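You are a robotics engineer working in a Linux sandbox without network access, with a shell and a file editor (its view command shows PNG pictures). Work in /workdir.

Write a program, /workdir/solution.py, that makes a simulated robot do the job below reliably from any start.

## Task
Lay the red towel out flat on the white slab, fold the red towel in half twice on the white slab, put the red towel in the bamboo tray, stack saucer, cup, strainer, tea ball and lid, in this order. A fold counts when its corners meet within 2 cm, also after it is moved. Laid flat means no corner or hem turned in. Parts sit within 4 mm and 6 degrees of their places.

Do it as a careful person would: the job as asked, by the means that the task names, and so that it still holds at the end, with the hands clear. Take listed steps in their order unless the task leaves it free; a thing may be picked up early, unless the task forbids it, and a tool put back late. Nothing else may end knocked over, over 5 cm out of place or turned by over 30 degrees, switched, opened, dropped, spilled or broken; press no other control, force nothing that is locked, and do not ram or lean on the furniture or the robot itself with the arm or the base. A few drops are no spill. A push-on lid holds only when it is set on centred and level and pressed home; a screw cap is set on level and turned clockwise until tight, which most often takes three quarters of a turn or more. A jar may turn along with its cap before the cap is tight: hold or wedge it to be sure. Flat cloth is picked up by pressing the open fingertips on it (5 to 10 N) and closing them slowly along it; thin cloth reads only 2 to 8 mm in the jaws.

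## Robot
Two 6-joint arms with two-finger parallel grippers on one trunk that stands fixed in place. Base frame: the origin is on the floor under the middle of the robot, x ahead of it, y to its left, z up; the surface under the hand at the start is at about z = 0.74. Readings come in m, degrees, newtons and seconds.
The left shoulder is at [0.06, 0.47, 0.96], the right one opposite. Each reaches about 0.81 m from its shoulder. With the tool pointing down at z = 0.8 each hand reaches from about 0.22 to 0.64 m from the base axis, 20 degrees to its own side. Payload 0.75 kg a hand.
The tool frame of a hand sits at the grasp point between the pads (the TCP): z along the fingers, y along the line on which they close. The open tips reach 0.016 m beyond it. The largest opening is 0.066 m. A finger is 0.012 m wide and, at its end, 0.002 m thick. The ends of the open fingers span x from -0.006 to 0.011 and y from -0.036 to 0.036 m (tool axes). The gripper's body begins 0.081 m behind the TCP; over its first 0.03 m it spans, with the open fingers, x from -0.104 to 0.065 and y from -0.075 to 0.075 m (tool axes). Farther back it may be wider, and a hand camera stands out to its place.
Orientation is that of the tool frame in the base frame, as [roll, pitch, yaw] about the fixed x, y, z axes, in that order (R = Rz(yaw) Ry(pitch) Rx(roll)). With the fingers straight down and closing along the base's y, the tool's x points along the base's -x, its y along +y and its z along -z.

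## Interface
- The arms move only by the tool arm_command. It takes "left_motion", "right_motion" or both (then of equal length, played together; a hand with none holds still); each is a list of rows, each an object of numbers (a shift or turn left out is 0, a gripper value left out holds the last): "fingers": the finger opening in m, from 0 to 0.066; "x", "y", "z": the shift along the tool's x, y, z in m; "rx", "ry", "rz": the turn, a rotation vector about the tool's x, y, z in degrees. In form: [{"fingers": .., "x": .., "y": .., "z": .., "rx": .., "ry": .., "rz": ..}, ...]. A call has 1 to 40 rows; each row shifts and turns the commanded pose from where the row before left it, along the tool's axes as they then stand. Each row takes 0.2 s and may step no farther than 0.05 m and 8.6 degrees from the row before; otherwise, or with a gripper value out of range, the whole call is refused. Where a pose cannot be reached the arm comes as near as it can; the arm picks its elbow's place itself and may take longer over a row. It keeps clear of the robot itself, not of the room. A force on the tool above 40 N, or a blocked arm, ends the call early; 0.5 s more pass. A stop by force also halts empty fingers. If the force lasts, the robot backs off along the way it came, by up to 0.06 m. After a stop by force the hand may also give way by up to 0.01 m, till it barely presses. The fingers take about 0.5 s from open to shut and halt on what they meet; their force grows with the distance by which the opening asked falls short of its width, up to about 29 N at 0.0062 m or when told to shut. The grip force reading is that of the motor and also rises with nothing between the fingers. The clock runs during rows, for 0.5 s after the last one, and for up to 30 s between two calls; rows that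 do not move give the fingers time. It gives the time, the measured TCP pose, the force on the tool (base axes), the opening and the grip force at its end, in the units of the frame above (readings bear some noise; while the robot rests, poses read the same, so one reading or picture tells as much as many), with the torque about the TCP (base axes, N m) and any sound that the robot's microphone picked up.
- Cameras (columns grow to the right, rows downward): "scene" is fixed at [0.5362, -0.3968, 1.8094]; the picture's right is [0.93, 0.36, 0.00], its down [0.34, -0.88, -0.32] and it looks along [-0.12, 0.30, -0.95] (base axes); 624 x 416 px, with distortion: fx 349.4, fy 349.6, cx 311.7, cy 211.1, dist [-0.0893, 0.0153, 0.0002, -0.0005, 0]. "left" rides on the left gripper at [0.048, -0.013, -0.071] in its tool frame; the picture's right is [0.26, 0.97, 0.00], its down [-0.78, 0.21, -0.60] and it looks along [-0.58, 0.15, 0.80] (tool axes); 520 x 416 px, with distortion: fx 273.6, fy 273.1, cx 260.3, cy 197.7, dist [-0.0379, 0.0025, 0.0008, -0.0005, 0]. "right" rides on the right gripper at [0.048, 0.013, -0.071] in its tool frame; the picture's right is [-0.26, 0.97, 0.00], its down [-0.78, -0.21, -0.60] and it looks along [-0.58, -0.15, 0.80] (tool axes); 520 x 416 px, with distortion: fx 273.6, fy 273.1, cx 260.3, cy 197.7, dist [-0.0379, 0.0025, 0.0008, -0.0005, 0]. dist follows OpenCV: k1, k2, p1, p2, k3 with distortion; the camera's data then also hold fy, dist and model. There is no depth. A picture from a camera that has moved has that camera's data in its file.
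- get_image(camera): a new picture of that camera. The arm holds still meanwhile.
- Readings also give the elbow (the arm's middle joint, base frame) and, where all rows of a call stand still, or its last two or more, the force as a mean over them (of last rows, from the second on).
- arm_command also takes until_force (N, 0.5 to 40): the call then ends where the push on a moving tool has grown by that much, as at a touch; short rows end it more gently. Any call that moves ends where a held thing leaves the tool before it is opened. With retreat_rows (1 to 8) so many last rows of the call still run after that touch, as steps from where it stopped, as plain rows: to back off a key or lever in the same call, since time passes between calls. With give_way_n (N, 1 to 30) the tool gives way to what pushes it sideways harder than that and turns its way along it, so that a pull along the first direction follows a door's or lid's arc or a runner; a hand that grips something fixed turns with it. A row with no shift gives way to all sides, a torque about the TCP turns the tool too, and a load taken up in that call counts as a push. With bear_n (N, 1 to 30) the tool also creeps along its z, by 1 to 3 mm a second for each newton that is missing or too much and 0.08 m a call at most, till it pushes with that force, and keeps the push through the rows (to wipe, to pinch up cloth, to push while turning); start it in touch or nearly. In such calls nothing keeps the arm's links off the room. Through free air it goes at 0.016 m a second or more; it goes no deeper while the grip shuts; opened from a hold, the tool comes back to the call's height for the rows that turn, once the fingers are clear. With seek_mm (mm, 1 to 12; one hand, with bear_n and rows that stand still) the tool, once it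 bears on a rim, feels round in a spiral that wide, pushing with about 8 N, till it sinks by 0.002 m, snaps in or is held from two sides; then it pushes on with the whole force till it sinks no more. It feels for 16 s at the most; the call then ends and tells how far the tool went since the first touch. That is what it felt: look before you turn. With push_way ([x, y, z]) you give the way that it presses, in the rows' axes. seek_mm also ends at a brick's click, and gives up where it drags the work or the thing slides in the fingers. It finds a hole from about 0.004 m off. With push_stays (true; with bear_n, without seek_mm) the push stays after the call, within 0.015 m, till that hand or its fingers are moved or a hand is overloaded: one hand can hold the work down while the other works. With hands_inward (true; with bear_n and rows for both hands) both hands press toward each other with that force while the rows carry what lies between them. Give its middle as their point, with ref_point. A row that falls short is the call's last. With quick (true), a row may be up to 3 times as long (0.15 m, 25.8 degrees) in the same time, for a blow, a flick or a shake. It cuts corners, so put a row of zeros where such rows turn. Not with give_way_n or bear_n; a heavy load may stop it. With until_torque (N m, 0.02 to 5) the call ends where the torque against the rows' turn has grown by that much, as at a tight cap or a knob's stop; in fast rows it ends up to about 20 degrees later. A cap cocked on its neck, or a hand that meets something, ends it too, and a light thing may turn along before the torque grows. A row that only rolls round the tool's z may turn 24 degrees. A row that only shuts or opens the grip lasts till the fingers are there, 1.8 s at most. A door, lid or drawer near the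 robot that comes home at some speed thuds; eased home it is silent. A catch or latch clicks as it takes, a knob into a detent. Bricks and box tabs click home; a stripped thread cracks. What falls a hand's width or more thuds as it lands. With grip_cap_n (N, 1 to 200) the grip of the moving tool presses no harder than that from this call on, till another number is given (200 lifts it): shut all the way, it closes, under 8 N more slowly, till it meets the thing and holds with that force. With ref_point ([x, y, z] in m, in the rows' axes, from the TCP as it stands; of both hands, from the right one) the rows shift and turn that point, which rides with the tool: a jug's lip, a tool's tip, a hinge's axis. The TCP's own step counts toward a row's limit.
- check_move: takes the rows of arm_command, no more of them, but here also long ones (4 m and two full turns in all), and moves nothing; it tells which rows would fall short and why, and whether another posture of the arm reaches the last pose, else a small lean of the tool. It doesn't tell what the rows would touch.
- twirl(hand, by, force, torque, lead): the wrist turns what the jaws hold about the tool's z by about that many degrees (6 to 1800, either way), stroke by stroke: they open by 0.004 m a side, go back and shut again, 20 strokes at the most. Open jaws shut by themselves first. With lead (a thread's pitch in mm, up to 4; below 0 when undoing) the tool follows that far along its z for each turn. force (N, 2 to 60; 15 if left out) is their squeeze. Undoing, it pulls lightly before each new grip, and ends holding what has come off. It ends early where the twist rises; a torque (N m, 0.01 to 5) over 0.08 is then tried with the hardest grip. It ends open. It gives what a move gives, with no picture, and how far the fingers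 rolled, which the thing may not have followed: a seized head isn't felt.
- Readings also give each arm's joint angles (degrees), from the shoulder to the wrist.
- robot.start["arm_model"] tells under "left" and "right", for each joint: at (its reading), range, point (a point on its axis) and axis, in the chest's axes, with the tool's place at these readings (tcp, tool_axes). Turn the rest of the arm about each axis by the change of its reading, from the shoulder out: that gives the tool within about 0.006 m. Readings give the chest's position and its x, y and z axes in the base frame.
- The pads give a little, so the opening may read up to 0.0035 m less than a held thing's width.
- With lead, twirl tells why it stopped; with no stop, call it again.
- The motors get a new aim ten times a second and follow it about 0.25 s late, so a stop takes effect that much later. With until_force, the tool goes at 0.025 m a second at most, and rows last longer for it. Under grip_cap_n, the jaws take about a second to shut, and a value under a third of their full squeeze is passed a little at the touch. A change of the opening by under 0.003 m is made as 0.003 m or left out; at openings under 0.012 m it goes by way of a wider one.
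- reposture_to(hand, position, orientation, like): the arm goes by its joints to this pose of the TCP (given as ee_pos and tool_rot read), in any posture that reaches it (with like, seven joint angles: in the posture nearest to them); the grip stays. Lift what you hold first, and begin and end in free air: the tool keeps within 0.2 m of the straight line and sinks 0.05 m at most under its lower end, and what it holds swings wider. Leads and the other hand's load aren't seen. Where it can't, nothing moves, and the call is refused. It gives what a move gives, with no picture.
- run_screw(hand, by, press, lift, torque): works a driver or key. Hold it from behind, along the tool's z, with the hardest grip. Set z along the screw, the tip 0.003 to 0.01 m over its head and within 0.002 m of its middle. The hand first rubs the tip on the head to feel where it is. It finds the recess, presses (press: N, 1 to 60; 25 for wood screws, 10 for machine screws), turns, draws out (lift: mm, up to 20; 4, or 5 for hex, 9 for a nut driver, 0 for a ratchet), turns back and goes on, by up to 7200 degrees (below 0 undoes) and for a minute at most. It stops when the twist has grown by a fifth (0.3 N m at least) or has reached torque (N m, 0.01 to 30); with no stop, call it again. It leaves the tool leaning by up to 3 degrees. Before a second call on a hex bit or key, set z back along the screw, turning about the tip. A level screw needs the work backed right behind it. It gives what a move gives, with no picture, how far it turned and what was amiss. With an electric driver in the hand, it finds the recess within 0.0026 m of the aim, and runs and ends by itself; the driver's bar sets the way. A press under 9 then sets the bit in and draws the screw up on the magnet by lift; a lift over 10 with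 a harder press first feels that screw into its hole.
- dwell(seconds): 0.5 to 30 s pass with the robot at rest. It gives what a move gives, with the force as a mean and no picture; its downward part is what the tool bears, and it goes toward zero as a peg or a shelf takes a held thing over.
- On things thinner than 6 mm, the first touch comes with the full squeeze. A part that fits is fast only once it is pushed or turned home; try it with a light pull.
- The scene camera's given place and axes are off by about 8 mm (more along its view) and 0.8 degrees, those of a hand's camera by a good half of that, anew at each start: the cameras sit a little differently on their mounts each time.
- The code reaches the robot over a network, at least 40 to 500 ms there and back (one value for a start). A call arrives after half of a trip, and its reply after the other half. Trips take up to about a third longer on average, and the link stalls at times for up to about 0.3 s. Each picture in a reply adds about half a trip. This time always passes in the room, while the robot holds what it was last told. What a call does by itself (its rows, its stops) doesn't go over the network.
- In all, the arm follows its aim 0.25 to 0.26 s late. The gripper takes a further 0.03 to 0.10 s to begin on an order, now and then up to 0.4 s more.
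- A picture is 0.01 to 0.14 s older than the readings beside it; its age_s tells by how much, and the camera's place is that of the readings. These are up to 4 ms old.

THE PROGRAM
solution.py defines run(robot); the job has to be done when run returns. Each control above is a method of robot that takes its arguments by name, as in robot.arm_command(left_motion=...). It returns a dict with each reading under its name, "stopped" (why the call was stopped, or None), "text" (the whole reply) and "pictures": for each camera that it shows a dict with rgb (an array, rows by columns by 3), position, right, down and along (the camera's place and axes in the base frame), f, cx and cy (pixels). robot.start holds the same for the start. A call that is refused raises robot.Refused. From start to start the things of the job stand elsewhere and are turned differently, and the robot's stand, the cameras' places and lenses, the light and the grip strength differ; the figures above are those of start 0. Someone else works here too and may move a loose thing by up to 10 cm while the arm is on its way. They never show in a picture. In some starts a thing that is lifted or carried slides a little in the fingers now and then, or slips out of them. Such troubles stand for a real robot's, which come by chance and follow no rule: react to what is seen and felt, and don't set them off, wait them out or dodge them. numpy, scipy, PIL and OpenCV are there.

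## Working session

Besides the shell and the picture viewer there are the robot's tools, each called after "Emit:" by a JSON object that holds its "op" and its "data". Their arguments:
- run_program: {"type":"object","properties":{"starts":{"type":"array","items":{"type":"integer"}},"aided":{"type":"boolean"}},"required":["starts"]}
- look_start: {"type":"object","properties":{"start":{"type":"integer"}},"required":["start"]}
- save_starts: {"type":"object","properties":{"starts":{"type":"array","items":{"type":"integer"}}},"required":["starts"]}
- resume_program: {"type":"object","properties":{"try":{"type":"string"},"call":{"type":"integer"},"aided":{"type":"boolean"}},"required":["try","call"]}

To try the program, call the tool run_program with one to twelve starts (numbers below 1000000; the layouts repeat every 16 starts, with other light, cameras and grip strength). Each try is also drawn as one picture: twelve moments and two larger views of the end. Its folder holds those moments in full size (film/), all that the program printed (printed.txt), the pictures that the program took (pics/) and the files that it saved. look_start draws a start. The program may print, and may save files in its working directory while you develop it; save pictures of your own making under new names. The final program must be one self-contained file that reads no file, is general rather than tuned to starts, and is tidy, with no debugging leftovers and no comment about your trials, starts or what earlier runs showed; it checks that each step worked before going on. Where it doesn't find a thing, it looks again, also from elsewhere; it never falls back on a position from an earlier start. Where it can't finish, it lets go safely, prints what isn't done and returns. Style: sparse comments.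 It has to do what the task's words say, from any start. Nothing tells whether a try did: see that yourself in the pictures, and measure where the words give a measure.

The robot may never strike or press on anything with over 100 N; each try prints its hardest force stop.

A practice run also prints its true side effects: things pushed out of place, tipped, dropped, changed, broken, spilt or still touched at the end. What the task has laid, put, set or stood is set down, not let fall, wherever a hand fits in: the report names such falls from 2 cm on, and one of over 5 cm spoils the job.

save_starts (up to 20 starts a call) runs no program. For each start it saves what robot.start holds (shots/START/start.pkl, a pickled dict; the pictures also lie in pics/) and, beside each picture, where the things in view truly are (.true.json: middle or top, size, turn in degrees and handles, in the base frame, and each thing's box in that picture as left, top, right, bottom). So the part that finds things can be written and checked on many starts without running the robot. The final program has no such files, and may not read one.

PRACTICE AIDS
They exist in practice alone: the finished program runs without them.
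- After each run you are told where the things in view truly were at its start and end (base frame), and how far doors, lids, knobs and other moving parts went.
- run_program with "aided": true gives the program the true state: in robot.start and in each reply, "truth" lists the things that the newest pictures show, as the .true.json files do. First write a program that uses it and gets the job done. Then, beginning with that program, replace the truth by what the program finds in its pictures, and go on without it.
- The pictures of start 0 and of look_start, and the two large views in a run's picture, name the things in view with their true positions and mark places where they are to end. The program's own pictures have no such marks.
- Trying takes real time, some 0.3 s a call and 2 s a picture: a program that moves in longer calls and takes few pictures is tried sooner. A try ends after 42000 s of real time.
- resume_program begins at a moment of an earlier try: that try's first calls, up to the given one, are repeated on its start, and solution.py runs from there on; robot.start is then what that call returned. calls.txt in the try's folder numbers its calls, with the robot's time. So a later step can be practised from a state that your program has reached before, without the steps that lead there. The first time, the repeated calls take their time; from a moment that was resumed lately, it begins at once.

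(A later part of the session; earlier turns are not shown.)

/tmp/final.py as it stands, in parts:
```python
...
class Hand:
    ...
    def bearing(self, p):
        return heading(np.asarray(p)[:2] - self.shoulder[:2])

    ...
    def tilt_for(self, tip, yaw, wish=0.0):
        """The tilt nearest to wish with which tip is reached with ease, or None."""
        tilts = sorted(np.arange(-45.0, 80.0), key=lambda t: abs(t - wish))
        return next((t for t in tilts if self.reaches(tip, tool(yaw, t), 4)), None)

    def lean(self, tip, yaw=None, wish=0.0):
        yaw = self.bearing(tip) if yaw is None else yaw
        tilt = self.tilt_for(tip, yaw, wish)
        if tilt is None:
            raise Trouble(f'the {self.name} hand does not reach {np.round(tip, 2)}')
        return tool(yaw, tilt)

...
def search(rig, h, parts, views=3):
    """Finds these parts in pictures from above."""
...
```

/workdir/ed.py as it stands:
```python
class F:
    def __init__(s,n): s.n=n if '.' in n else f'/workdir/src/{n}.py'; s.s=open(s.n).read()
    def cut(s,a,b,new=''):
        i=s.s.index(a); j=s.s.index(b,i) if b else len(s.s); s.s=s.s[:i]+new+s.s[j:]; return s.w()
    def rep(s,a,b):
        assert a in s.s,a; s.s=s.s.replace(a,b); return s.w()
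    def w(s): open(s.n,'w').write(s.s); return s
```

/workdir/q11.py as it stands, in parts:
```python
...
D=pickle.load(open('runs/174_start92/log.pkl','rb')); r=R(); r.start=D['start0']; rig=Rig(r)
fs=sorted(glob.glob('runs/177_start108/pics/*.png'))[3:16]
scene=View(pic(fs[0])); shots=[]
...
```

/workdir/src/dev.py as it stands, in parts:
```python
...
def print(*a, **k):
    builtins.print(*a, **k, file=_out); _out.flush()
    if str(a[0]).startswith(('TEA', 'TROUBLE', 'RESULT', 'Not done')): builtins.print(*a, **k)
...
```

```bash
cd /workdir; python3 - <<'E'
from ed import F
f=F('fold')
f.rep("(0.0005, 0.002, 0.0, 0.002, 0.001):","(0.0005, 0.002, 0.0, 0.002, -0.001, 0.003, 0.001):")
f.rep("min(-0.01, rig.border - 0.2)]","np.clip(rig.border - 0.2, -0.055, -0.01)]")
F('flat').rep("""            return p, hand.lean(p, 0.3 * hand.bearing(p) - 63 * hand.side, 30), gap if pin[0] == 0 else 0.036
""","""            inward = 0.3 * hand.bearing(p) - 63 * hand.side
            return p, hand.lean(p, None if hand.tilt_for(p, inward) is None else inward, 30), gap if pin[0] == 0 else 0.036
""")
F('main').rep("range(16)","range(7)")
E
python3 final.py; mkdir -p old; cp solution.py old/final_v1.py; python3 -c "import solution"; grep -n "#" solution.py | cut -c1-170
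```

```text
2102 lines; longest 168 ; prints: ["print(f'Not done: {what} ({reason}).')"]
8:TIP = np.array([0.003, 0.0, 0.016])     # middle of the fingertips, tool axes
12:BAND = np.radians([0.12, 0.7, 0.4, 0.25, 0.22, 0.15])      # how far friction holds a joint behind its order
13:STIFF = np.array([45.0, 160, 140, 12, 35, 12])              # N m a radian
31:MISHAPS = (Slip, Trouble, ValueError, IndexError, TypeError, cv2.error)     # the last ones come of pictures that show too little
34:# ---------------------------------------------------------------- geometry
84:# ---------------------------------------------------------------- arms
307:# ---------------------------------------------------------------- cameras
383:    if keep.any() and np.median(white[keep]) > 250:     # overexposed white hides the colour cast, but the wood shows it
544:# ---------------------------------------------------------------- seeing the towel
706:# ---------------------------------------------------------------- handling the towel
708:BITE = 0.022        # how far inside a corner the fingers close
756:    top.seen[int(top.pixels(rig.slab + [0.31, 0, 0])[1]):] = False      # beyond the table
861:# ---------------------------------------------------------------- lifting the towel by a line
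1002:# ---------------------------------------------------------------- laying the towel flat
1006:SKEW = -0.004       # lengthens the packet's lowest layer, which always lands a little slack
1392:# ---------------------------------------------------------------- the tray
1465:# ---------------------------------------------------------------- folding
1467:ASLANT = -50.0      # heading of the strip for the second fold
1468:TOWARD = -95.0      # heading in which the packet is drawn into the tray
1514:    ridge.lead([(-0.15, 0.225, 0), (-0.02, 0.225, -35)], 0.02)      # bent to and fro, the layers hang close together
1574:# ---------------------------------------------------------------- seeing the tea things
1755:# ---------------------------------------------------------------- stacking the tea things
1758:STAND = (0.185, 0.095)      # front of the robot's platform, and its top over the table
2042:                    vacant = []     # set down once, the ball rocks onto its flat side and later lands without a leap
2053:# ---------------------------------------------------------------- the job
```

```bash
cd /workdir; sed -n 1,60p src/dev.py; grep -n "look(" solution.py | grep "'" 
```

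```text
import pickle
np.set_printoptions(precision=4, suppress=True, linewidth=200)
LOG, MOVES = [], []
def truth(rig, name='red towel', reply=None):
    for t in (reply or rig.last).get('truth') or []:
        if t['name'] == name: return t
import sys
_look = Rig.look
def look(self, hand=None, tag=None):
    if tag is None:
        f, names = sys._getframe(1), []
        while f and len(names) < 8:
            if not f.f_code.co_name.startswith('<'): names.append(f.f_code.co_name)
            f = f.f_back
        tag = next(n for n in names if n not in ('overview', 'stand_back', 'hover', 'see_end', 'look_past'))
    else: names = ['']
    v = _look(self, hand); LOG[-1].update(p=v.p, R=v.R, tag=tag, table=self.table)
    if names[0] == 'overview': tell(self, '%s #%d' % (tag, len(LOG) - 1))
    return v
Rig.look = look
def picture(self, cam):
    self.seen = self.robot.get_image(camera=cam); pic = self.seen['pictures'][cam]
    LOG.append(dict(tag='', cam=cam, pic=dict(pic, rgb=cv2.imencode('.jpg', pic['rgb'], [cv2.IMWRITE_JPEG_QUALITY, 93, cv2.IMWRITE_JPEG_SAMPLING_FACTOR, cv2.IMWRITE_JPEG_SAMPLING_FACTOR_444])[1]), truth=self.seen.get('truth'), q={h.name: h.q.copy() for h in self.hands}, gap={h.name: h.gap for h in self.hands}, off={h.name: h.offset.copy() for h in self.hands}, clock=self.last['clock'], call=len(MOVES)))
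    return pic
Rig.picture = picture
_send = Rig.send
def send(self, tracks, **o):
    n = len(next(iter(tracks.values())))
    least = min(space(*(h.balls(*h.forward((tracks[h][k][0] if h in tracks else h.q) + h.offset), (tracks[h][k][1] if h in tracks else None) or h.gap) for h in self.hands)) for k in range(n - 1, -1, -2))
    if least < 0.012: print('!! hands %.0f mm apart' % (least * 1000), self.last['clock'])
    ok = _send(self, tracks, **o)
    MOVES.append({h.name: dict(aim=h.aim.copy(), goal=h.goal[0], order=h.order.copy(), q=h.q.copy(), F=h.force.copy(), gap=h.gap, moved=h in tracks, tip=h.tip) for h in self.hands} | dict(ok=ok, stopped=self.last['stopped'], clock=self.last['clock'], text=self.last['text'], n=len(next(iter(tracks.values()))), o=o))
    if not ok and not o.get('until_force') and 'held thing' not in str(self.last['stopped']): print('!! call not played', self.last['clock'], self.last['stopped'], [l for l in self.last['text'].split('\n') if 'short' in l])
    return ok
Rig.send = send
def state(rig, tag, h=None):
    s = '%-8s t=%.0f ' % (tag, rig.last['clock'])
    for k in ([h] if h else rig.hands):
        s += '%s %s gap %.4f F %s | ' % (k.name[0], k.tip, k.gap, k.force)
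    print(s)
def towel(rig, tag, show=True):
    rig.look(None, tag)
    t = truth(rig, reply=rig.seen)
    if t and show: print('  towel', tag, t['own_corners'], t['lies_open'], t['top_z'], {k: v for k, v in t.items() if k not in ('name', 'centre', 'corners', 'own_corners', 'lies_open', 'top_z', 'box')} or '')
    return t
def save(**extra):
    pickle.dump(dict(pics=LOG, moves=MOVES, **extra), open('log.pkl', 'wb'))

def mine(rig, p):
    s = np.array(truth(rig, 'white slab', rig.start0)['top'])
    return (np.array(p) - s) @ about_z(rig.slab_yaw).T + rig.slab
def corners_now(rig, tag, show=True):
    t = towel(rig, tag, False); c = mine(rig, t['own_corners'])
    if show: print('  towel', tag, (c * 1000).round().astype(int).tolist(), t['lies_open'], t['top_z'])
    return c
def keep(rig):
    return dict(border=rig.border, table=rig.table, slab=rig.slab, slab_yaw=rig.slab_yaw, scene=rig.scene, hands={h.name: (h.offset, h.shift, h.mount, getattr(h, "fingers", None)) for h in rig.hands},
                white={h.name if h else 'scene': w for h, w in rig.white.items()})
def resume(rig, run):
```

Emit:
{"op": "run_program", "data": {"starts": [200,201,202,203,204,205,206,207,208,209,210,211]}}

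```text
start 200: the program ran to its end; ended at 4737 s after 2313 calls; force stops 0; side effects: none; picture: runs/189_start200/film.png
truly, at the start (base frame, m): red towel middle [0.578, 0.054, 0.761], its own corners [[0.61, 0.162, 0.741], [0.527, 0.043, 0.741], [0.551, -0.066, 0.741], [0.642, 0.111, 0.741]], 19% lying open; white slab top [0.498, -0.07, 0.74], turned -90.0 degrees; towel tray top [0.456, -0.425, 0.746], turned -86.0 degrees; green saucer middle [0.426, 0.22, 0.757], turned -86.0 degrees; green tea cup middle [0.51, 0.302, 0.783], turned -86.0 degrees; tea strainer middle [0.544, 0.209, 0.771], turned -86.0 degrees; pressed tea ball middle [0.631, 0.216, 0.762], turned -87.0 degrees; green cup lid middle [0.612, 0.305, 0.766], turned -86.0 degrees; tea board middle [0.515, 0.255, 0.747], turned -86.0 degrees; bamboo tray middle [0.456, -0.425, 0.751], turned -86.0 degrees
truly, at the end (base frame, m): red towel middle [0.451, -0.441, 0.75], its own corners [[0.352, -0.387, 0.748], [0.347, -0.391, 0.753], [0.361, -0.374, 0.756], [0.354, -0.385, 0.747]], 27% lying open; white slab top [0.498, -0.07, 0.74], turned -90.0 degrees; towel tray top [0.46, -0.428, 0.746], turned -89.0 degrees; green saucer middle [0.426, 0.22, 0.757], turned -86.0 degrees; green tea cup middle [0.425, 0.219, 0.788], turned -99.0 degrees; green cup lid middle [0.425, 0.218, 0.833], turned -104.0 degrees; bamboo tray middle [0.46, -0.428, 0.751], turned -89.0 degrees

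start 201: the program ran to its end; ended at 1444 s after 786 calls; force stops 1, the hardest at 63 N; side effects: none; picture: runs/189_start201/film.png
truly, at the start (base frame, m): red towel middle [0.563, 0.052, 0.76], its own corners [[0.603, 0.163, 0.741], [0.512, 0.047, 0.741], [0.54, -0.07, 0.741], [0.663, 0.089, 0.741]], 22% lying open; white slab top [0.448, -0.02, 0.74], turned -90.0 degrees; towel tray top [0.435, -0.298, 0.746], turned -84.0 degrees; green saucer middle [0.303, 0.278, 0.757], turned -137.0 degrees; green tea cup middle [0.668, 0.216, 0.773], turned -141.0 degrees; tea strainer middle [0.464, 0.261, 0.771], turned 169.0 degrees; pressed tea ball middle [0.53, 0.27, 0.762], turned -87.0 degrees; green cup lid middle [0.551, 0.356, 0.766], turned -88.0 degrees; tea board middle [0.415, 0.309, 0.747], turned -86.0 degrees; bamboo tray middle [0.435, -0.298, 0.751], turned -84.0 degrees
truly, at the end (base frame, m): red towel middle [0.424, -0.314, 0.75], its own corners [[0.326, -0.26, 0.748], [0.324, -0.263, 0.76], [0.327, -0.262, 0.761], [0.327, -0.259, 0.747]], 26% lying open; white slab top [0.448, -0.02, 0.74], turned -90.0 degrees; towel tray top [0.443, -0.303, 0.746], turned -87.0 degrees; green saucer middle [0.303, 0.278, 0.757], turned -137.0 degrees; green tea cup middle [0.305, 0.278, 0.788], turned -128.0 degrees; green cup lid middle [0.303, 0.279, 0.833], turned -114.0 degrees; tea board middle [0.415, 0.309, 0.747], turned -86.0 degrees; bamboo tray middle [0.443, -0.303, 0.751], turned -87.0 degrees

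start 202: the program ran to its end; ended at 3700 s after 1840 calls; force stops 0; side effects: none; picture: runs/189_start202/film.png
truly, at the start (base frame, m): red towel middle [0.554, 0.105, 0.76], its own corners [[0.548, 0.225, 0.74], [0.489, 0.09, 0.741], [0.607, 0.009, 0.741], [0.583, 0.228, 0.741]], 27% lying open; white slab top [0.448, -0.02, 0.74], turned -90.0 degrees; towel tray top [0.421, -0.305, 0.746], turned -81.0 degrees; green saucer middle [0.315, 0.262, 0.758], turned -87.0 degrees; green tea cup middle [0.4, 0.342, 0.783], turned -87.0 degrees; tea strainer middle [0.49, 0.325, 0.772], turned -34.0 degrees; pressed tea ball middle [0.52, 0.254, 0.763], turned -97.0 degrees; green cup lid middle [0.747, 0.298, 0.756], turned -51.0 degrees; bamboo tray middle [0.421, -0.305, 0.751], turned -81.0 degrees; tea board middle [0.405, 0.295, 0.748], turned -87.0 degrees
truly, at the end (base frame, m): red towel middle [0.468, -0.036, 0.756], its own corners [[0.536, 0.008, 0.742], [0.473, -0.034, 0.773], [0.288, 0.044, 0.744], [0.575, 0.062, 0.741]], 30% lying open; white slab top [0.448, -0.02, 0.74], turned -90.0 degrees; towel tray top [0.418, -0.309, 0.746], turned -84.0 degrees; green saucer middle [0.283, 0.249, 0.757], turned -103.0 degrees; green tea cup middle [0.285, 0.25, 0.788], turned -119.0 degrees; green cup lid middle [0.283, 0.249, 0.833], turned -62.0 degrees; bamboo tray middle [0.418, -0.309, 0.751], turned -84.0 degrees; tea board middle [0.379, 0.257, 0.747], turned -102.0 degrees
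Not done: folding the towel into the tray (it did not come out neatly folded).

start 203: the program ran to its end; ended at 1409 s after 755 calls; force stops 0; side effects: none; picture: runs/189_start203/film.png
truly, at the start (base frame, m): red towel middle [0.598, 0.093, 0.761], its own corners [[0.636, 0.204, 0.742], [0.543, 0.086, 0.741], [0.574, -0.04, 0.741], [0.655, 0.157, 0.741]], 24% lying open; white slab top [0.498, 0.03, 0.74], turned -90.0 degrees; towel tray top [0.462, -0.335, 0.746], turned -120.0 degrees; green saucer middle [0.381, 0.341, 0.757], turned -93.0 degrees; green tea cup middle [0.542, 0.432, 0.783], turned -154.0 degrees; tea strainer middle [0.497, 0.316, 0.771], turned -93.0 degrees; pressed tea ball middle [0.584, 0.312, 0.762], turned -94.0 degrees; green cup lid middle [0.676, 0.446, 0.756], turned -137.0 degrees; tea board middle [0.474, 0.365, 0.747], turned -93.0 degrees; bamboo tray middle [0.462, -0.335, 0.751], turned -120.0 degrees
truly, at the end (base frame, m): red towel middle [0.452, -0.336, 0.75], its own corners [[0.408, -0.237, 0.747], [0.408, -0.233, 0.759], [0.401, -0.229, 0.756], [0.398, -0.236, 0.747]], 27% lying open; white slab top [0.498, 0.03, 0.74], turned -90.0 degrees; towel tray top [0.468, -0.341, 0.746], turned -121.0 degrees; green saucer middle [0.381, 0.341, 0.757], turned -93.0 degrees; green tea cup middle [0.381, 0.342, 0.788], turned -172.0 degrees; green cup lid middle [0.381, 0.341, 0.833], turned -160.0 degrees; tea board middle [0.474, 0.365, 0.747], turned -93.0 degrees; bamboo tray middle [0.468, -0.341, 0.751], turned -121.0 degrees

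start 204: the program ran to its end; ended at 2135 s after 1014 calls; force stops 3, the hardest at 45 N; side effects: none; picture: runs/189_start204/film.png
truly, at the start (base frame, m): red towel middle [0.618, 0.201, 0.761], its own corners [[0.659, 0.314, 0.742], [0.565, 0.208, 0.742], [0.622, 0.094, 0.741], [0.7, 0.2, 0.741]], 23% lying open; white slab top [0.448, 0.08, 0.74], turned -90.0 degrees; towel tray top [0.447, -0.323, 0.746], turned -94.0 degrees; green saucer middle [0.302, 0.358, 0.757], turned 30.0 degrees; green tea cup middle [0.543, 0.446, 0.783], turned 84.0 degrees; tea strainer middle [0.409, 0.458, 0.771], turned 114.0 degrees; pressed tea ball middle [0.546, 0.359, 0.762], turned -81.0 degrees; green cup lid middle [0.697, 0.317, 0.756], turned -29.0 degrees; tea board middle [0.427, 0.386, 0.747], turned -80.0 degrees; bamboo tray middle [0.447, -0.323, 0.751], turned -94.0 degrees
truly, at the end (base frame, m): red towel middle [0.407, 0.027, 0.743], its own corners [[0.358, -0.166, 0.754], [0.324, 0.167, 0.746], [0.519, 0.181, 0.753], [0.546, -0.152, 0.741]], 78% lying open; white slab top [0.448, 0.08, 0.74], turned -90.0 degrees; towel tray top [0.455, -0.327, 0.746], turned -97.0 degrees; green saucer middle [0.302, 0.357, 0.757], turned 30.0 degrees; green tea cup middle [0.302, 0.358, 0.788], turned 61.0 degrees; tea strainer middle [0.304, 0.359, 0.802], turned 91.0 degrees; green cup lid middle [0.305, 0.359, 0.833], turned -16.0 degrees; tea board middle [0.427, 0.386, 0.747], turned -80.0 degrees; bamboo tray middle [0.455, -0.327, 0.751], turned -97.0 degrees
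Not done: folding the towel into the tray (it did not come out neatly folded).

start 205: the program ran to its end; ended at 3552 s after 1724 calls; force stops 0; side effects: none; picture: runs/189_start205/film.png
truly, at the start (base frame, m): red towel middle [0.619, 0.116, 0.763], its own corners [[0.619, 0.231, 0.741], [0.567, 0.093, 0.742], [0.647, 0.005, 0.741], [0.64, 0.203, 0.741]], 22% lying open; white slab top [0.498, 0.03, 0.74], turned -90.0 degrees; towel tray top [0.5, -0.37, 0.746], turned -73.0 degrees; green saucer middle [0.343, 0.299, 0.757], turned 68.0 degrees; green tea cup middle [0.471, 0.422, 0.783], turned -90.0 degrees; tea strainer middle [0.498, 0.327, 0.771], turned -90.0 degrees; pressed tea ball middle [0.585, 0.327, 0.762], turned -91.0 degrees; green cup lid middle [0.692, 0.299, 0.756], turned 114.0 degrees; tea board middle [0.473, 0.375, 0.747], turned -90.0 degrees; bamboo tray middle [0.5, -0.37, 0.751], turned -73.0 degrees
truly, at the end (base frame, m): red towel middle [0.402, 0.001, 0.742], its own corners [[0.462, -0.194, 0.747], [0.467, 0.194, 0.741], [0.463, 0.194, 0.75], [0.465, -0.193, 0.749]], 51% lying open; white slab top [0.498, 0.03, 0.74], turned -90.0 degrees; towel tray top [0.505, -0.373, 0.746], turned -75.0 degrees; green saucer middle [0.343, 0.299, 0.757], turned 68.0 degrees; green tea cup middle [0.342, 0.3, 0.788], turned -114.0 degrees; green cup lid middle [0.342, 0.298, 0.833], turned 118.0 degrees; tea board middle [0.473, 0.375, 0.747], turned -90.0 degrees; bamboo tray middle [0.505, -0.373, 0.751], turned -75.0 degrees
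Not done: folding the towel into the tray (it did not come out neatly folded).

start 206: the program ran to its end; ended at 2487 s after 1258 calls; force stops 0; side effects: none; picture: runs/189_start206/film.png
truly, at the start (base frame, m): red towel middle [0.556, 0.089, 0.761], its own corners [[0.548, 0.211, 0.742], [0.506, 0.069, 0.741], [0.584, -0.026, 0.741], [0.62, 0.194, 0.741]], 25% lying open; white slab top [0.448, -0.02, 0.74], turned -90.0 degrees; towel tray top [0.449, -0.399, 0.746], turned -77.0 degrees; green saucer middle [0.31, 0.285, 0.757], turned -88.0 degrees; green tea cup middle [0.424, 0.307, 0.783], turned -13.0 degrees; tea strainer middle [0.705, 0.229, 0.761], turned 41.0 degrees; pressed tea ball middle [0.515, 0.273, 0.762], turned -89.0 degrees; green cup lid middle [0.534, 0.367, 0.766], turned 127.0 degrees; tea board middle [0.401, 0.316, 0.747], turned -88.0 degrees; bamboo tray middle [0.449, -0.399, 0.751], turned -77.0 degrees
truly, at the end (base frame, m): red towel middle [0.433, -0.407, 0.75], its own corners [[0.327, -0.358, 0.754], [0.328, -0.359, 0.751], [0.333, -0.357, 0.749], [0.334, -0.358, 0.755]], 27% lying open; white slab top [0.448, -0.02, 0.74], turned -90.0 degrees; towel tray top [0.454, -0.397, 0.746], turned -79.0 degrees; green saucer middle [0.31, 0.285, 0.757], turned -88.0 degrees; green tea cup middle [0.311, 0.285, 0.788], turned -25.0 degrees; green cup lid middle [0.31, 0.284, 0.833], turned 104.0 degrees; bamboo tray middle [0.454, -0.397, 0.751], turned -79.0 degrees; tea board middle [0.401, 0.316, 0.747], turned -88.0 degrees

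start 207: the program ran to its end; ended at 936 s after 518 calls; force stops 0; side effects: none; picture: runs/189_start207/film.png
truly, at the start (base frame, m): red towel middle [0.603, 0.145, 0.762], its own corners [[0.613, 0.264, 0.742], [0.553, 0.135, 0.741], [0.634, 0.025, 0.741], [0.643, 0.228, 0.741]], 22% lying open; white slab top [0.498, 0.03, 0.74], turned -90.0 degrees; towel tray top [0.483, -0.364, 0.746], turned -106.0 degrees; green saucer middle [0.391, 0.292, 0.757], turned 84.0 degrees; green tea cup middle [0.355, 0.416, 0.783], turned -65.0 degrees; tea strainer middle [0.501, 0.322, 0.771], turned -92.0 degrees; pressed tea ball middle [0.588, 0.318, 0.762], turned -94.0 degrees; green cup lid middle [0.616, 0.409, 0.766], turned 90.0 degrees; tea board middle [0.478, 0.371, 0.747], turned -92.0 degrees; bamboo tray middle [0.483, -0.364, 0.751], turned -106.0 degrees
truly, at the end (base frame, m): red towel middle [0.479, -0.379, 0.75], its own corners [[0.405, -0.291, 0.749], [0.396, -0.301, 0.749], [0.41, -0.292, 0.756], [0.407, -0.292, 0.747]], 27% lying open; white slab top [0.498, 0.03, 0.74], turned -90.0 degrees; towel tray top [0.489, -0.371, 0.746], turned -107.0 degrees; green saucer middle [0.391, 0.292, 0.757], turned 84.0 degrees; green tea cup middle [0.391, 0.292, 0.788], turned -82.0 degrees; tea strainer middle [0.391, 0.292, 0.802], turned -102.0 degrees; green cup lid middle [0.392, 0.291, 0.833], turned 70.0 degrees; tea board middle [0.478, 0.371, 0.747], turned -92.0 degrees; bamboo tray middle [0.489, -0.371, 0.751], turned -107.0 degrees

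start 208: the program ran to its end; ended at 1389 s after 759 calls; force stops 0; side effects: none; picture: runs/189_start208/film.png
truly, at the start (base frame, m): red towel middle [0.526, 0.111, 0.76], its own corners [[0.582, 0.207, 0.742], [0.473, 0.121, 0.741], [0.503, -0.007, 0.741], [0.597, 0.148, 0.744]], 25% lying open; white slab top [0.448, -0.02, 0.74], turned -90.0 degrees; towel tray top [0.465, -0.36, 0.746], turned -104.0 degrees; green saucer middle [0.318, 0.258, 0.757], turned -25.0 degrees; green tea cup middle [0.421, 0.372, 0.783], turned -90.0 degrees; tea strainer middle [0.634, 0.316, 0.761], turned 72.0 degrees; pressed tea ball middle [0.535, 0.277, 0.762], turned -91.0 degrees; green cup lid middle [0.309, 0.372, 0.766], turned 86.0 degrees; tea board middle [0.423, 0.325, 0.747], turned -90.0 degrees; bamboo tray middle [0.465, -0.36, 0.751], turned -104.0 degrees
truly, at the end (base frame, m): red towel middle [0.463, -0.375, 0.75], its own corners [[0.385, -0.292, 0.748], [0.381, -0.292, 0.749], [0.398, -0.282, 0.756], [0.395, -0.289, 0.747]], 27% lying open; white slab top [0.448, -0.02, 0.74], turned -90.0 degrees; towel tray top [0.473, -0.366, 0.746], turned -106.0 degrees; green saucer middle [0.318, 0.258, 0.757], turned -25.0 degrees; green tea cup middle [0.318, 0.258, 0.788], turned -113.0 degrees; tea strainer middle [0.317, 0.259, 0.802], turned 50.0 degrees; green cup lid middle [0.317, 0.259, 0.833], turned 69.0 degrees; tea board middle [0.423, 0.325, 0.747], turned -90.0 degrees; bamboo tray middle [0.473, -0.366, 0.751], turned -106.0 degrees

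start 209: the program ran to its end; ended at 3029 s after 1608 calls; force stops 0; side effects: none; picture: runs/189_start209/film.png
truly, at the start (base frame, m): red towel middle [0.51, 0.071, 0.762], its own corners [[0.546, 0.179, 0.742], [0.462, 0.062, 0.741], [0.536, -0.044, 0.741], [0.604, 0.168, 0.741]], 24% lying open; white slab top [0.448, -0.02, 0.74], turned -90.0 degrees; towel tray top [0.408, -0.34, 0.746], turned -89.0 degrees; green saucer middle [0.306, 0.364, 0.757], turned -4.0 degrees; green tea cup middle [0.402, 0.37, 0.783], turned -92.0 degrees; tea strainer middle [0.427, 0.254, 0.771], turned -108.0 degrees; pressed tea ball middle [0.512, 0.27, 0.762], turned -94.0 degrees; green cup lid middle [0.548, 0.386, 0.766], turned 112.0 degrees; tea board middle [0.402, 0.323, 0.747], turned -92.0 degrees; bamboo tray middle [0.408, -0.34, 0.751], turned -89.0 degrees
truly, at the end (base frame, m): red towel middle [0.395, -0.358, 0.75], its own corners [[0.315, -0.284, 0.747], [0.312, -0.289, 0.761], [0.3, -0.291, 0.756], [0.3, -0.296, 0.754]], 26% lying open; white slab top [0.448, -0.02, 0.74], turned -90.0 degrees; towel tray top [0.418, -0.343, 0.746], turned -92.0 degrees; green saucer middle [0.306, 0.364, 0.757], turned -4.0 degrees; green tea cup middle [0.304, 0.364, 0.788], turned -98.0 degrees; tea strainer middle [0.359, 0.327, 0.78], turned -171.0 degrees; pressed tea ball middle [0.512, 0.27, 0.762], turned -94.0 degrees; green cup lid middle [0.548, 0.386, 0.766], turned 112.0 degrees; tea board middle [0.402, 0.323, 0.747], turned -92.0 degrees; bamboo tray middle [0.418, -0.343, 0.751], turned -92.0 degrees
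Not done: stacking the tea things (the strainer was not found).

start 210: the program ran to its end; ended at 1355 s after 612 calls; force stops 1, the hardest at 64 N; side effects: none; picture: runs/189_start210/film.png
truly, at the start (base frame, m): red towel middle [0.595, 0.174, 0.762], its own corners [[0.614, 0.284, 0.742], [0.545, 0.157, 0.741], [0.584, 0.044, 0.741], [0.68, 0.236, 0.741]], 23% lying open; white slab top [0.448, 0.03, 0.74], turned -90.0 degrees; towel tray top [0.466, -0.365, 0.746], turned -78.0 degrees; green saucer middle [0.314, 0.348, 0.757], turned -168.0 degrees; green tea cup middle [0.676, 0.348, 0.773], turned 108.0 degrees; tea strainer middle [0.435, 0.305, 0.771], turned 163.0 degrees; pressed tea ball middle [0.535, 0.327, 0.762], turned -91.0 degrees; green cup lid middle [0.483, 0.446, 0.766], turned 3.0 degrees; tea board middle [0.423, 0.375, 0.747], turned -90.0 degrees; bamboo tray middle [0.466, -0.365, 0.751], turned -78.0 degrees
truly, at the end (base frame, m): red towel middle [0.454, -0.382, 0.749], its own corners [[0.346, -0.338, 0.748], [0.347, -0.343, 0.754], [0.356, -0.341, 0.761], [0.352, -0.337, 0.747]], 27% lying open; white slab top [0.448, 0.03, 0.74], turned -90.0 degrees; towel tray top [0.468, -0.365, 0.746], turned -80.0 degrees; green saucer middle [0.314, 0.348, 0.757], turned -168.0 degrees; green tea cup middle [0.316, 0.347, 0.788], turned 94.0 degrees; tea strainer middle [0.316, 0.348, 0.802], turned 162.0 degrees; green cup lid middle [0.317, 0.348, 0.833], turned -19.0 degrees; tea board middle [0.423, 0.375, 0.747], turned -90.0 degrees; bamboo tray middle [0.468, -0.365, 0.751], turned -80.0 degrees

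start 211: the program ran to its end; ended at 109 s after 89 calls; force stops 0; side effects: none; picture: runs/189_start211/film.png
truly, at the start (base frame, m): red towel middle [0.507, 0.098, 0.762], its own corners [[0.529, 0.206, 0.741], [0.463, 0.086, 0.741], [0.537, -0.018, 0.741], [0.594, 0.16, 0.741]], 22% lying open; white slab top [0.448, -0.02, 0.74], turned -90.0 degrees; towel tray top [0.44, -0.411, 0.746], turned -95.0 degrees; green saucer middle [0.344, 0.3, 0.757], turned -163.0 degrees; green tea cup middle [0.472, 0.353, 0.783], turned -87.0 degrees; tea strainer middle [0.499, 0.272, 0.771], turned 15.0 degrees; pressed tea ball middle [0.591, 0.264, 0.762], turned -89.0 degrees; green cup lid middle [0.711, 0.282, 0.756], turned -15.0 degrees; tea board middle [0.476, 0.307, 0.747], turned -87.0 degrees; bamboo tray middle [0.44, -0.411, 0.751], turned -95.0 degrees
truly, at the end (base frame, m): red towel middle [0.507, 0.098, 0.762], its own corners [[0.529, 0.206, 0.741], [0.463, 0.086, 0.741], [0.537, -0.018, 0.741], [0.594, 0.16, 0.741]], 22% lying open; white slab top [0.448, -0.02, 0.74], turned -90.0 degrees; towel tray top [0.44, -0.411, 0.746], turned -95.0 degrees; green saucer middle [0.344, 0.3, 0.757], turned -163.0 degrees; green tea cup middle [0.472, 0.353, 0.783], turned -87.0 degrees; tea strainer middle [0.499, 0.272, 0.771], turned 15.0 degrees; pressed tea ball middle [0.591, 0.264, 0.762], turned -89.0 degrees; green cup lid middle [0.711, 0.282, 0.756], turned -15.0 degrees; bamboo tray middle [0.44, -0.411, 0.751], turned -95.0 degrees; tea board middle [0.476, 0.307, 0.747], turned -87.0 degrees
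Not done: finding the slab, and with it the whole job (the cameras could not be matched to the slab).
```

```bash
cd /workdir; ls runs/189_start211 runs/189_start211/pics | head -60; head -c 2500 runs/189_start211/calls.txt; cat runs/189_start211/pics/$(ls runs/189_start211/pics | grep json | sed -n 5p); ls runs/189_start205/pics | wc -l; df -h /workdir | tail -1; nproc
```

```text
runs/189_start211:
calls.txt
film
film.png
pics
printed.txt
solution.py

runs/189_start211/pics:
000_left.json
000_left.png
000_right.json
000_right.png
000_scene.json
000_scene.png
002_scene.json
002_scene.png
004_left.json
004_left.png
005_right.json
005_right.png
008_left.json
008_left.png
009_right.json
009_right.png
011_left.json
011_left.png
012_right.json
012_right.png
015_left.json
015_left.png
016_right.json
016_right.png
018_left.json
018_left.png
019_right.json
019_right.png
022_left.json
022_left.png
023_right.json
023_right.png
028_scene.json
028_scene.png
030_left.json
030_left.png
031_right.json
031_right.png
034_left.json
034_left.png
035_right.json
035_right.png
037_left.json
037_left.png
038_right.json
038_right.png
041_left.json
041_left.png
042_right.json
042_right.png
044_left.json
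1 3.4 s arm_command
2 3.4 s get_image
3 6.2 s arm_command
4 6.3 s get_image
5 6.3 s get_image
6 10.8 s arm_command
7 10.8 s get_image
8 10.9 s get_image
9 14.5 s arm_command
10 14.5 s get_image
11 14.6 s get_image
12 16.6 s arm_command
13 16.7 s get_image
14 16.8 s get_image
15 19.4 s arm_command
16 19.4 s get_image
17 19.5 s get_image
18 23.7 s arm_command
19 23.7 s get_image
20 23.8 s get_image
21 26.2 s arm_command
22 27.0 s arm_command
23 29.7 s arm_command
24 29.8 s get_image
25 32.6 s arm_command
26 32.6 s get_image
27 32.7 s get_image
28 37.3 s arm_command
29 37.4 s get_image
30 37.4 s get_image
31 41.0 s arm_command
32 41.1 s get_image
33 41.2 s get_image
34 43.2 s arm_command
35 43.2 s get_image
36 43.3 s get_image
37 45.9 s arm_command
38 46.0 s get_image
39 46.0 s get_image
40 50.2 s arm_command
41 50.3 s get_image
42 50.4 s get_image
43 52.6 s arm_command
44 53.4 s arm_command
45 56.2 s arm_command
46 56.2 s get_image
47 59.0 s arm_command
48 59.1 s get_image
49 59.2 s get_image
50 63.6 s arm_command
51 63.6 s get_image
52 63.7 s get_image
53 67.3 s arm_command
54 67.4 s get_image
55 67.5 s get_image
56 69.5 s arm_command
57 69.5 s get_image
58 69.6 s get_image
59 72.2 s arm_command
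60 72.2 s get_image
61 72.3 s get_image
62 76.5 s arm_command
63 76.6 s get_image
64 76.6 s get_image
65 78.8 s arm_command
66 79.6 s arm_command
67 82.4 s arm_command
68 82.4 s get_image
69 85.2 s arm_command
70 85.3 s get_image
71 85.3 s get_image
72 89.8 s arm_command
73 89.8 s get_image
74 89.9 s get_image
75 93.5 s arm_command
76 93.5 s get_image
77 93.6 s get_image
78 95.6 s arm_command
79 95.7 s get_image
80 95.8 s get_image
81 98.3 s arm_command
82 98.4 s get_image
83 98.5 s get_image
84 102.7 s arm_command
85 102.7 s get_image
86 102.8 s get_image
87 105.1 s arm_command
88 105.9 s arm_command
89 108.7 s arm_command
{"position": [0.2137, 0.2222, 1.1636], "right": [0.0869, 0.9961, 0.015], "down": [0.8015, -0.0789, 0.5927], "along": [0.5917, -0.0395, -0.8052], "f": 273.6, "cx": 260.3, "cy": 197.7, "fy": 273.1, "dist": [-0.0379, 0.0025, 0.0008, -0.0005, 0], "model": "radial", "age_s": 0.105}766
/dev/vda        252G   20G   63G  24% /
2
```

```bash
cd /workdir; cat src/cam.py src/calib.py
```

```text
# ---------------------------------------------------------------- cameras

class View:
    """A picture with the place and axes that its camera really had."""

    def __init__(self, picture, hand=None):
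        self.rgb, self.hand = picture['rgb'], hand
        self.K = np.array([[picture['f'], 0, picture['cx']], [0, picture.get('fy', picture['f']), picture['cy']], [0, 0, 1.0]])
        self.lens = np.array(picture.get('dist', np.zeros(5)), float)
        u, _, v = np.linalg.svd(np.array([picture['right'], picture['down'], picture['along']], float).T)
        self.p, self.R = np.array(picture['position'], float), u @ v
        self.f = self.K[0, 0]

    def pixels(self, points):
        c = (np.asarray(points, float) - self.p) @ self.R
        depth = np.where(c[..., 2] > 1e-3, c[..., 2], np.nan)
        x, y = c[..., 0] / depth, c[..., 1] / depth
        k1, k2, p1, p2, k3 = self.lens
        r = x * x + y * y
        r = np.where(r < 2.5, r, np.nan)
        s = 1 + r * (k1 + r * (k2 + r * k3))
        u, v = x * s + 2 * p1 * x * y + p2 * (r + 2 * x * x), y * s + p1 * (r + 2 * y * y) + 2 * p2 * x * y
        return np.nan_to_num(np.stack([u * self.K[0, 0] + self.K[0, 2], v * self.K[1, 1] + self.K[1, 2]], -1), nan=-1e4)

    def sights(self, pixels):
        """Lines of sight in the camera's own axes."""
        pixels = np.asarray(pixels, float).reshape(-1, 1, 2)
        if not len(pixels):
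            return np.zeros((0, 3))
        stop = (cv2.TERM_CRITERIA_COUNT, 20, 0)
        flat = cv2.undistortPointsIter(pixels, self.K, self.lens, None, None, stop).reshape(-1, 2)
        return np.c_[flat, np.ones(len(flat))]

    def on_plane(self, pixels, z):
        rays = self.sights(pixels) @ self.R.T
        return self.p + rays * ((z - self.p[2]) / np.minimum(rays[:, 2], -1e-3))[:, None]

    def within(self, pixels, margin=2):
        h, w = self.rgb.shape[:2]
        return np.all((pixels >= margin) & (pixels <= np.array([w, h]) - 1 - margin), -1)


def sample(image, pixels):
    pixels = np.asarray(pixels, float)
    if image.ndim == 3:
        return np.stack([sample(image[..., k], pixels) for k in range(image.shape[2])], -1)
    return ndimage.map_coordinates(image, [pixels[..., 1], pixels[..., 0]], order=1, mode='nearest')


def edge_points(image, least):
    """Sub-pixel edge points of a smooth one-channel image, with normals toward the brighter side."""
    gx, gy = cv2.Sobel(image, cv2.CV_32F, 1, 0) / 8, cv2.Sobel(image, cv2.CV_32F, 0, 1) / 8
    size = np.hypot(gx, gy)
    ys, xs = np.nonzero(size[4:-4, 4:-4] > least)
    ys, xs = ys + 4, xs + 4
    points, mid = np.c_[xs, ys].astype(float), size[ys, xs]
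    normals = np.c_[gx[ys, xs], gy[ys, xs]] / mid[:, None]
    back, front = sample(size, points - normals), sample(size, points + normals)
    crest = (mid >= back) & (mid > front)
    shift = 0.5 * (back - front) / np.minimum(back - 2 * mid + front, -1e-6)
    return (points + shift[:, None] * normals)[crest], normals[crest]


def bamboo(rgb):
    r, g, b = np.moveaxis(rgb, -1, 0)
    return (g - b > 1.02 * (r - g)) & (g - b > 0.15 * g) & (r > 0.98 * g) & (r > 0.3)


def slab_edges(view):
    """Points where white borders on wood, the normals toward the white, and its colour."""
    rgb = cv2.GaussianBlur(view.rgb.astype(np.float32), (0, 0), 1.0) + 1
    points, normals = edge_points(np.ascontiguousarray(rgb[..., 2]), 7)
    white, wood = sample(rgb, points + 5 * normals), sample(rgb, points - 3.5 * normals)
    r, g, b = (wood / white).T
    keep = (white[:, 2] > 100) & (white[:, 0] < 1.55 * white[:, 2]) & (wood[:, 0] > 55)
    keep &= (r > 1.3 * b) & (r < 2.6 * b) & (r > 1.15 * g) & (r < 1.7 * g) & (g > 1.1 * b)
    if keep.any() and np.median(white[keep]) > 250:     # overexposed white hides the colour cast, but the wood shows it
        white[:, 1] *= np.clip(np.percentile((1.8 * g / (0.8 * r + b))[keep], 40), 1, 1.04)
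    for way in (3.5, 6, 9, 13, 18):
        keep &= ~bamboo(sample(rgb, points - way * normals) / white)
    return points[keep], normals[keep], white[keep] - 1


def rectangle(centre, yaw, size, z):
    """Corners, counter-clockwise from the near right one."""
    signs = np.array([[-1, -1], [1, -1], [1, 1], [-1, 1]]) * np.asarray(size) / 2
    return at(centre, z) + np.c_[signs, np.zeros(4)] @ about_z(yaw).T


def find_slab(view, z):
    """Rough centre and yaw of the slab: its edge points vote for them."""
    points, normals, _ = slab_edges(view)
    spots = view.on_plane(points, z)[:, :2]
    along = view.on_plane(points + normals[:, ::-1] * [1, -1], z)[:, :2] - spots
    inward = view.on_plane(points + normals, z)[:, :2] - spots
    across = along[:, ::-1] * [1, -1] / np.linalg.norm(along, axis=1)[:, None]
    across *= np.sign(np.sum(across * inward, 1))[:, None]
    grid = np.stack(np.meshgrid(np.arange(0.2, 0.8, 0.008), np.arange(-0.4, 0.4, 0.008)), -1).reshape(-1, 2)
    best = (0, None, 0)
    for yaw in np.radians(np.arange(-20, 21, 2)):
        axes, votes = about_z(yaw)[:2, :2], np.zeros(len(grid))
        local, facing, centres = spots @ axes, across @ axes, grid @ axes
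        for k in (0, 1):
            for sign in (-1, 1):
                own = local[facing[:, k] * -sign > 0.95][::2]
                near = np.abs(own[:, k] - centres[:, k, None] - sign * SLAB[k] / 2) < 0.008
                near &= np.abs(own[:, 1 - k] - centres[:, 1 - k, None]) < SLAB[1 - k] / 2
                votes += np.sqrt(near.sum(1))
        if votes.max() > best[0]:
            best = (votes.max(), grid[votes.argmax()], yaw)
    return best[1:] if best[0] > 10 else None


def off_line(p, R, sights, a, b):
    """Angle by which each sight misses the line from a to b, and the line's normal in the picture."""
    normal = R.T @ np.cross(b - p, a - p)
    normal /= np.hypot(normal[0], normal[1])
    return sights @ normal, normal[:2]


def robust_fit(misses, z, scale, rounds=2):
    """Gauss-Newton on misses(z) with outliers played down; z is in units of its prior spread."""
    for _ in range(rounds):
        r = misses(z)
        J = np.array([(misses(z + 1e-3 * e) - r) / 1e-3 for e in np.eye(len(z))]).T
        w = 1 / (scale ** 2 + r ** 2)
        z = z - np.linalg.solve(J.T @ (J * w[:, None]) + np.eye(len(z)), J.T @ (w * r) + z)
    return z


def some(indices, most):
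    return indices[np.linspace(0, len(indices) - 1, min(len(indices), most)).astype(int)]


def finger_lines():
    """Outline of the open fingers' ends in tool axes, as the hand camera sees it."""
    lines = [((14.0, 14.7, -14.0), (7.9, 1.9, 16.0)), ((8.35, 0, 15.8), (-2.2, 0, 15.9)), ((-2.2, 0, 15.9), (-11.9, 2.7, -14.0))]
    return [[(np.array(p) / 1000 + [0, OPEN / 2, 0]) * [1, side, 1] for p in line[::side]] for side in (-1, 1) for line in lines]


def calibrate(rig, scene, shots):
    """Fits joint offsets, camera mounts and the slab's place to the slab's edges and the fingers' outline."""
    found = find_slab(scene, rig.table)
    if found is None:
        raise Trouble('the white slab was not found')
    arm = np.r_[0.015, 0.008, 0.008, 0.035, 0.02, 0.05, [0.007] * 3, [0.006] * 3, 0.3, [0.003] * 3]
    prior = np.r_[0.03, 0.03, 0.03, 0.01, 0.0005, 0.0005, [0.01] * 3, [0.015] * 3, 0.3, arm, arm]
    own = {rig.left: slice(13, 29), rig.right: slice(29, 45)}
    mounts, outlines = {}, {}
    for h in rig.hands:
        view, q = next((v, q) for v, q in shots if v.hand is h)
        _, _, tcp, R = h.links(q)
        mounts[h] = (R.T @ (view.p - tcp), R.T @ view.R)
        backdrop = np.max([v.rgb.max(2) for v, _ in shots if v.hand is h], 0).astype(np.float32)
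        points, normals = edge_points(cv2.GaussianBlur(backdrop, (0, 0), 1.0), 15)
        outlines[h] = (view, view.sights(points), -normals)
    sources = [(v, q, (v, v.sights(e[0]), e[1])) for v, q in [(scene, None)] + shots for e in [slab_edges(v)]]

    def mount(x, h):
        return mounts[h][0] + x[own[h]][6:9], turned(x[own[h]][9:12]) @ mounts[h][1]

    def corners(x):
        return rectangle(found[0] + x[:2], found[1] + x[2], SLAB + x[4:6], rig.table + x[3])

    def cases(x):
        """Camera place and axes, the edge shift of its optics, the lines it sees and its edge points."""
        c = corners(x)
        sides = list(zip(c, np.roll(c, -1, 0)))
        for view, q, edges in sources:
            if q is None:
                yield view.p + x[6:9], turned(x[9:12]) @ view.R, x[12], sides, edges
            else:
                y, (p, R) = x[own[view.hand]], mount(x, view.hand)
                _, _, tcp, Rt = view.hand.links(q + y[:6])
                yield tcp + y[13:] + Rt @ p, Rt @ R, y[12], sides, edges
        for h in rig.hands:
            yield *mount(x, h), 0.0, FINGER, outlines[h]

    z = np.zeros(len(prior))
    for gate, scale in ((45, 10), (25, 5), (12, 2), (5, 1), (2.5, 0.6), (1.5, 0.5)):
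        picks = []
        for k, (p, R, _, lines, (view, sights, normals)) in enumerate(cases(z * prior)):
            picks.append([])
            for j, (a, b) in enumerate(lines):
                miss, normal = off_line(p, R, sights, a, b)
                rays = sights @ R.T
                across = np.cross(rays, np.cross(b - a, a - p))
                along = (across @ (p - a)) / (across @ (b - a) + 1e-12)
                fits = np.nonzero((np.abs(miss) * view.f < gate) & (normals @ normal > 0.95) & (along > 0.04) & (along < 0.96))[0]
                if len(fits) >= 8 and (k < len(sources) or gate < 20):
                    picks[-1].append((j, sights[some(fits, 20 if k < len(sources) else 8)]))

        def misses(z):
            return np.concatenate([off_line(p, R, sights, *lines[j])[0] * edges[0].f - shift
                                   for (p, R, shift, lines, edges), pick in zip(cases(z * prior), picks) for j, sights in pick])

        z = robust_fit(misses, z, scale)
    x, left = z * prior, misses(z)
    for h in rig.hands:
        seen = sum(len(pick) for (v, _, _), pick in zip(sources, picks) if v.hand is h)
        if seen < 10 or np.median(np.abs(left)) > 0.5:
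            raise Trouble('the cameras could not be matched to the slab')
    for h in rig.hands:
        h.offset, h.shift, h.mount = x[own[h]][:6], x[own[h]][13:], mount(x, h)
    for h in (None, *rig.hands):
        rig.white[h] = np.median(np.concatenate([slab_edges(v)[2] for v, _, _ in sources if v.hand is h]), 0)
    for h in rig.hands:
        backdrop = np.max([v.rgb.max(2) for v, _ in shots if v.hand is h], 0)
        dark = backdrop < max(0.5 * rig.white[h].max(), 2 * np.percentile(backdrop, 8))
        parts = ndimage.label(dark)[0]
        h.fingers = ndimage.binary_dilation(ndimage.binary_fill_holes((np.bincount(parts.ravel())[parts] > 0.04 * dark.size) & dark), iterations=4)
    rig.scene = (scene.p + x[6:9], turned(x[9:12]) @ scene.R)
    scene.p, scene.R = rig.scene
    rig.slab, rig.slab_yaw = corners(x).mean(0), found[1] + x[2]
    rig.table = rig.slab[2]
    rig.report = (x, left, [len(p) for p in picks]) #D


FINGER = finger_lines()
SURVEY = [(0.26, 0.22, 1.08, -20, 0), (0.52, 0.24, 1.02, -125, 0), (0.33, 0.17, 0.93, -45, 0),
          (0.36, 0.30, 1.03, -50, -18), (0.42, 0.15, 1.0, -80, 25), (0.27, 0.20, 1.0, 15, 0)]


def park(rig, hands=None):
    goals = {h: ([0.27, 0.5 * h.side, 1.03], tool(0), OPEN) for h in hands or rig.hands}
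    if any(np.linalg.norm(h.tip - goal[0]) > 0.03 for h, goal in goals.items()):
        rig.go(goals)


def survey(rig):
    park(rig)
    scene, shots = rig.look(), []
    for x, y, z, yaw, tilt in SURVEY:
        rig.go({h: ([x, y * h.side, z], tool(yaw * h.side, tilt)) for h in rig.hands}, rest=1)
        shots += [(rig.look(h), h.q) for h in rig.hands]
    calibrate(rig, scene, shots)
```

```bash
cd /workdir; cat > mt.py <<'E'
import sys,glob,cv2,numpy as np,re
# mt.py run cam|all lo hi [width] [cols] [crop x0,y0,x1,y1]
d=glob.glob('runs/'+sys.argv[1].replace('s','_start'))[0]; cam=sys.argv[2]; lo,hi=int(sys.argv[3]),int(sys.argv[4])
W=int(sys.argv[5]) if len(sys.argv)>5 else 320; C=int(sys.argv[6]) if len(sys.argv)>6 else 5
crop=eval(sys.argv[7]) if len(sys.argv)>7 else None
fs=sorted(((int(re.search(r'/(\d+)_\w+\.png',f)[1]),f) for f in glob.glob(d+'/pics/*.png')))
ims=[]
for n,f in fs:
    if lo<=n<=hi and (cam=='all' or cam in f.split('/')[-1]):
        im=cv2.imread(f)
        if crop: im=im[crop[1]:crop[3],crop[0]:crop[2]]
        im=cv2.resize(im,(W,int(W*im.shape[0]/im.shape[1]) if cam!='all' else int(W*.8)),interpolation=cv2.INTER_AREA if W<im.shape[1] else cv2.INTER_CUBIC); cv2.putText(im,str(n),(2,12),0,0.45,(255,0,0),1); ims.append(im)
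while len(ims)%C: ims.append(0*ims[0])
cv2.imwrite('v/m.png',np.vstack([np.hstack(ims[i:i+C]) for i in range(0,len(ims),C)])); print(len(ims))
E
python3 mt.py 189s211 all 2 23 300 5
```

```text
15
```

View /workdir/v/m.png

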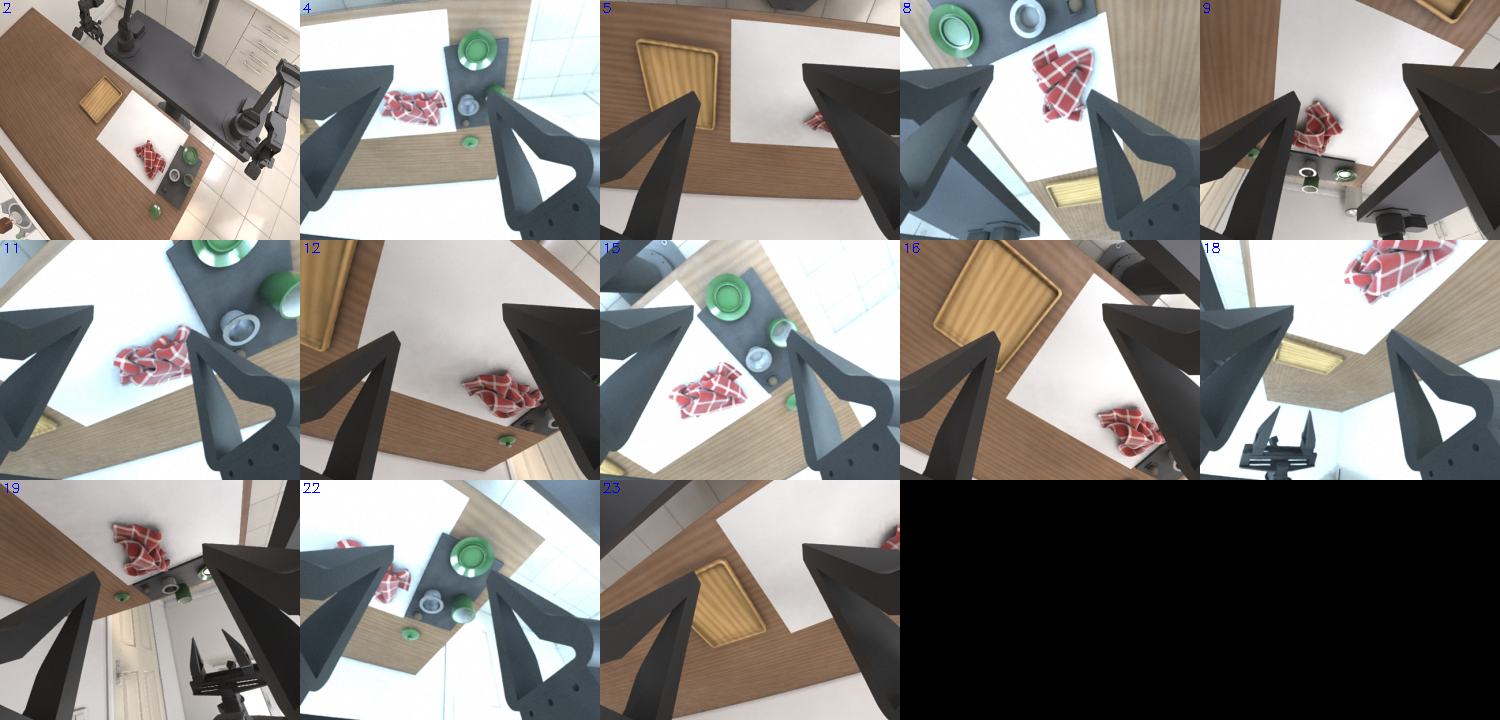

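```bash
cd /workdir; for s in 200 202 204 205 206 209; do echo $s $(ls runs/189_start$s/pics/*scene.png | wc -l) $(ls runs/189_start$s/pics/*.png | wc -l) $(ls runs/189_start$s/pics/ | sort -n | tail -1); done; python3 mt.py 189s205 scene 0 3000 130 14 170,130,430,380
```

```text
200 157 437 2353_left.png
202 126 334 1882_left.png
204 62 242 1063_left.png
205 119 383 1763_left.png
206 71 246 1303_left.png
209 92 335 1655_left.png
126
```

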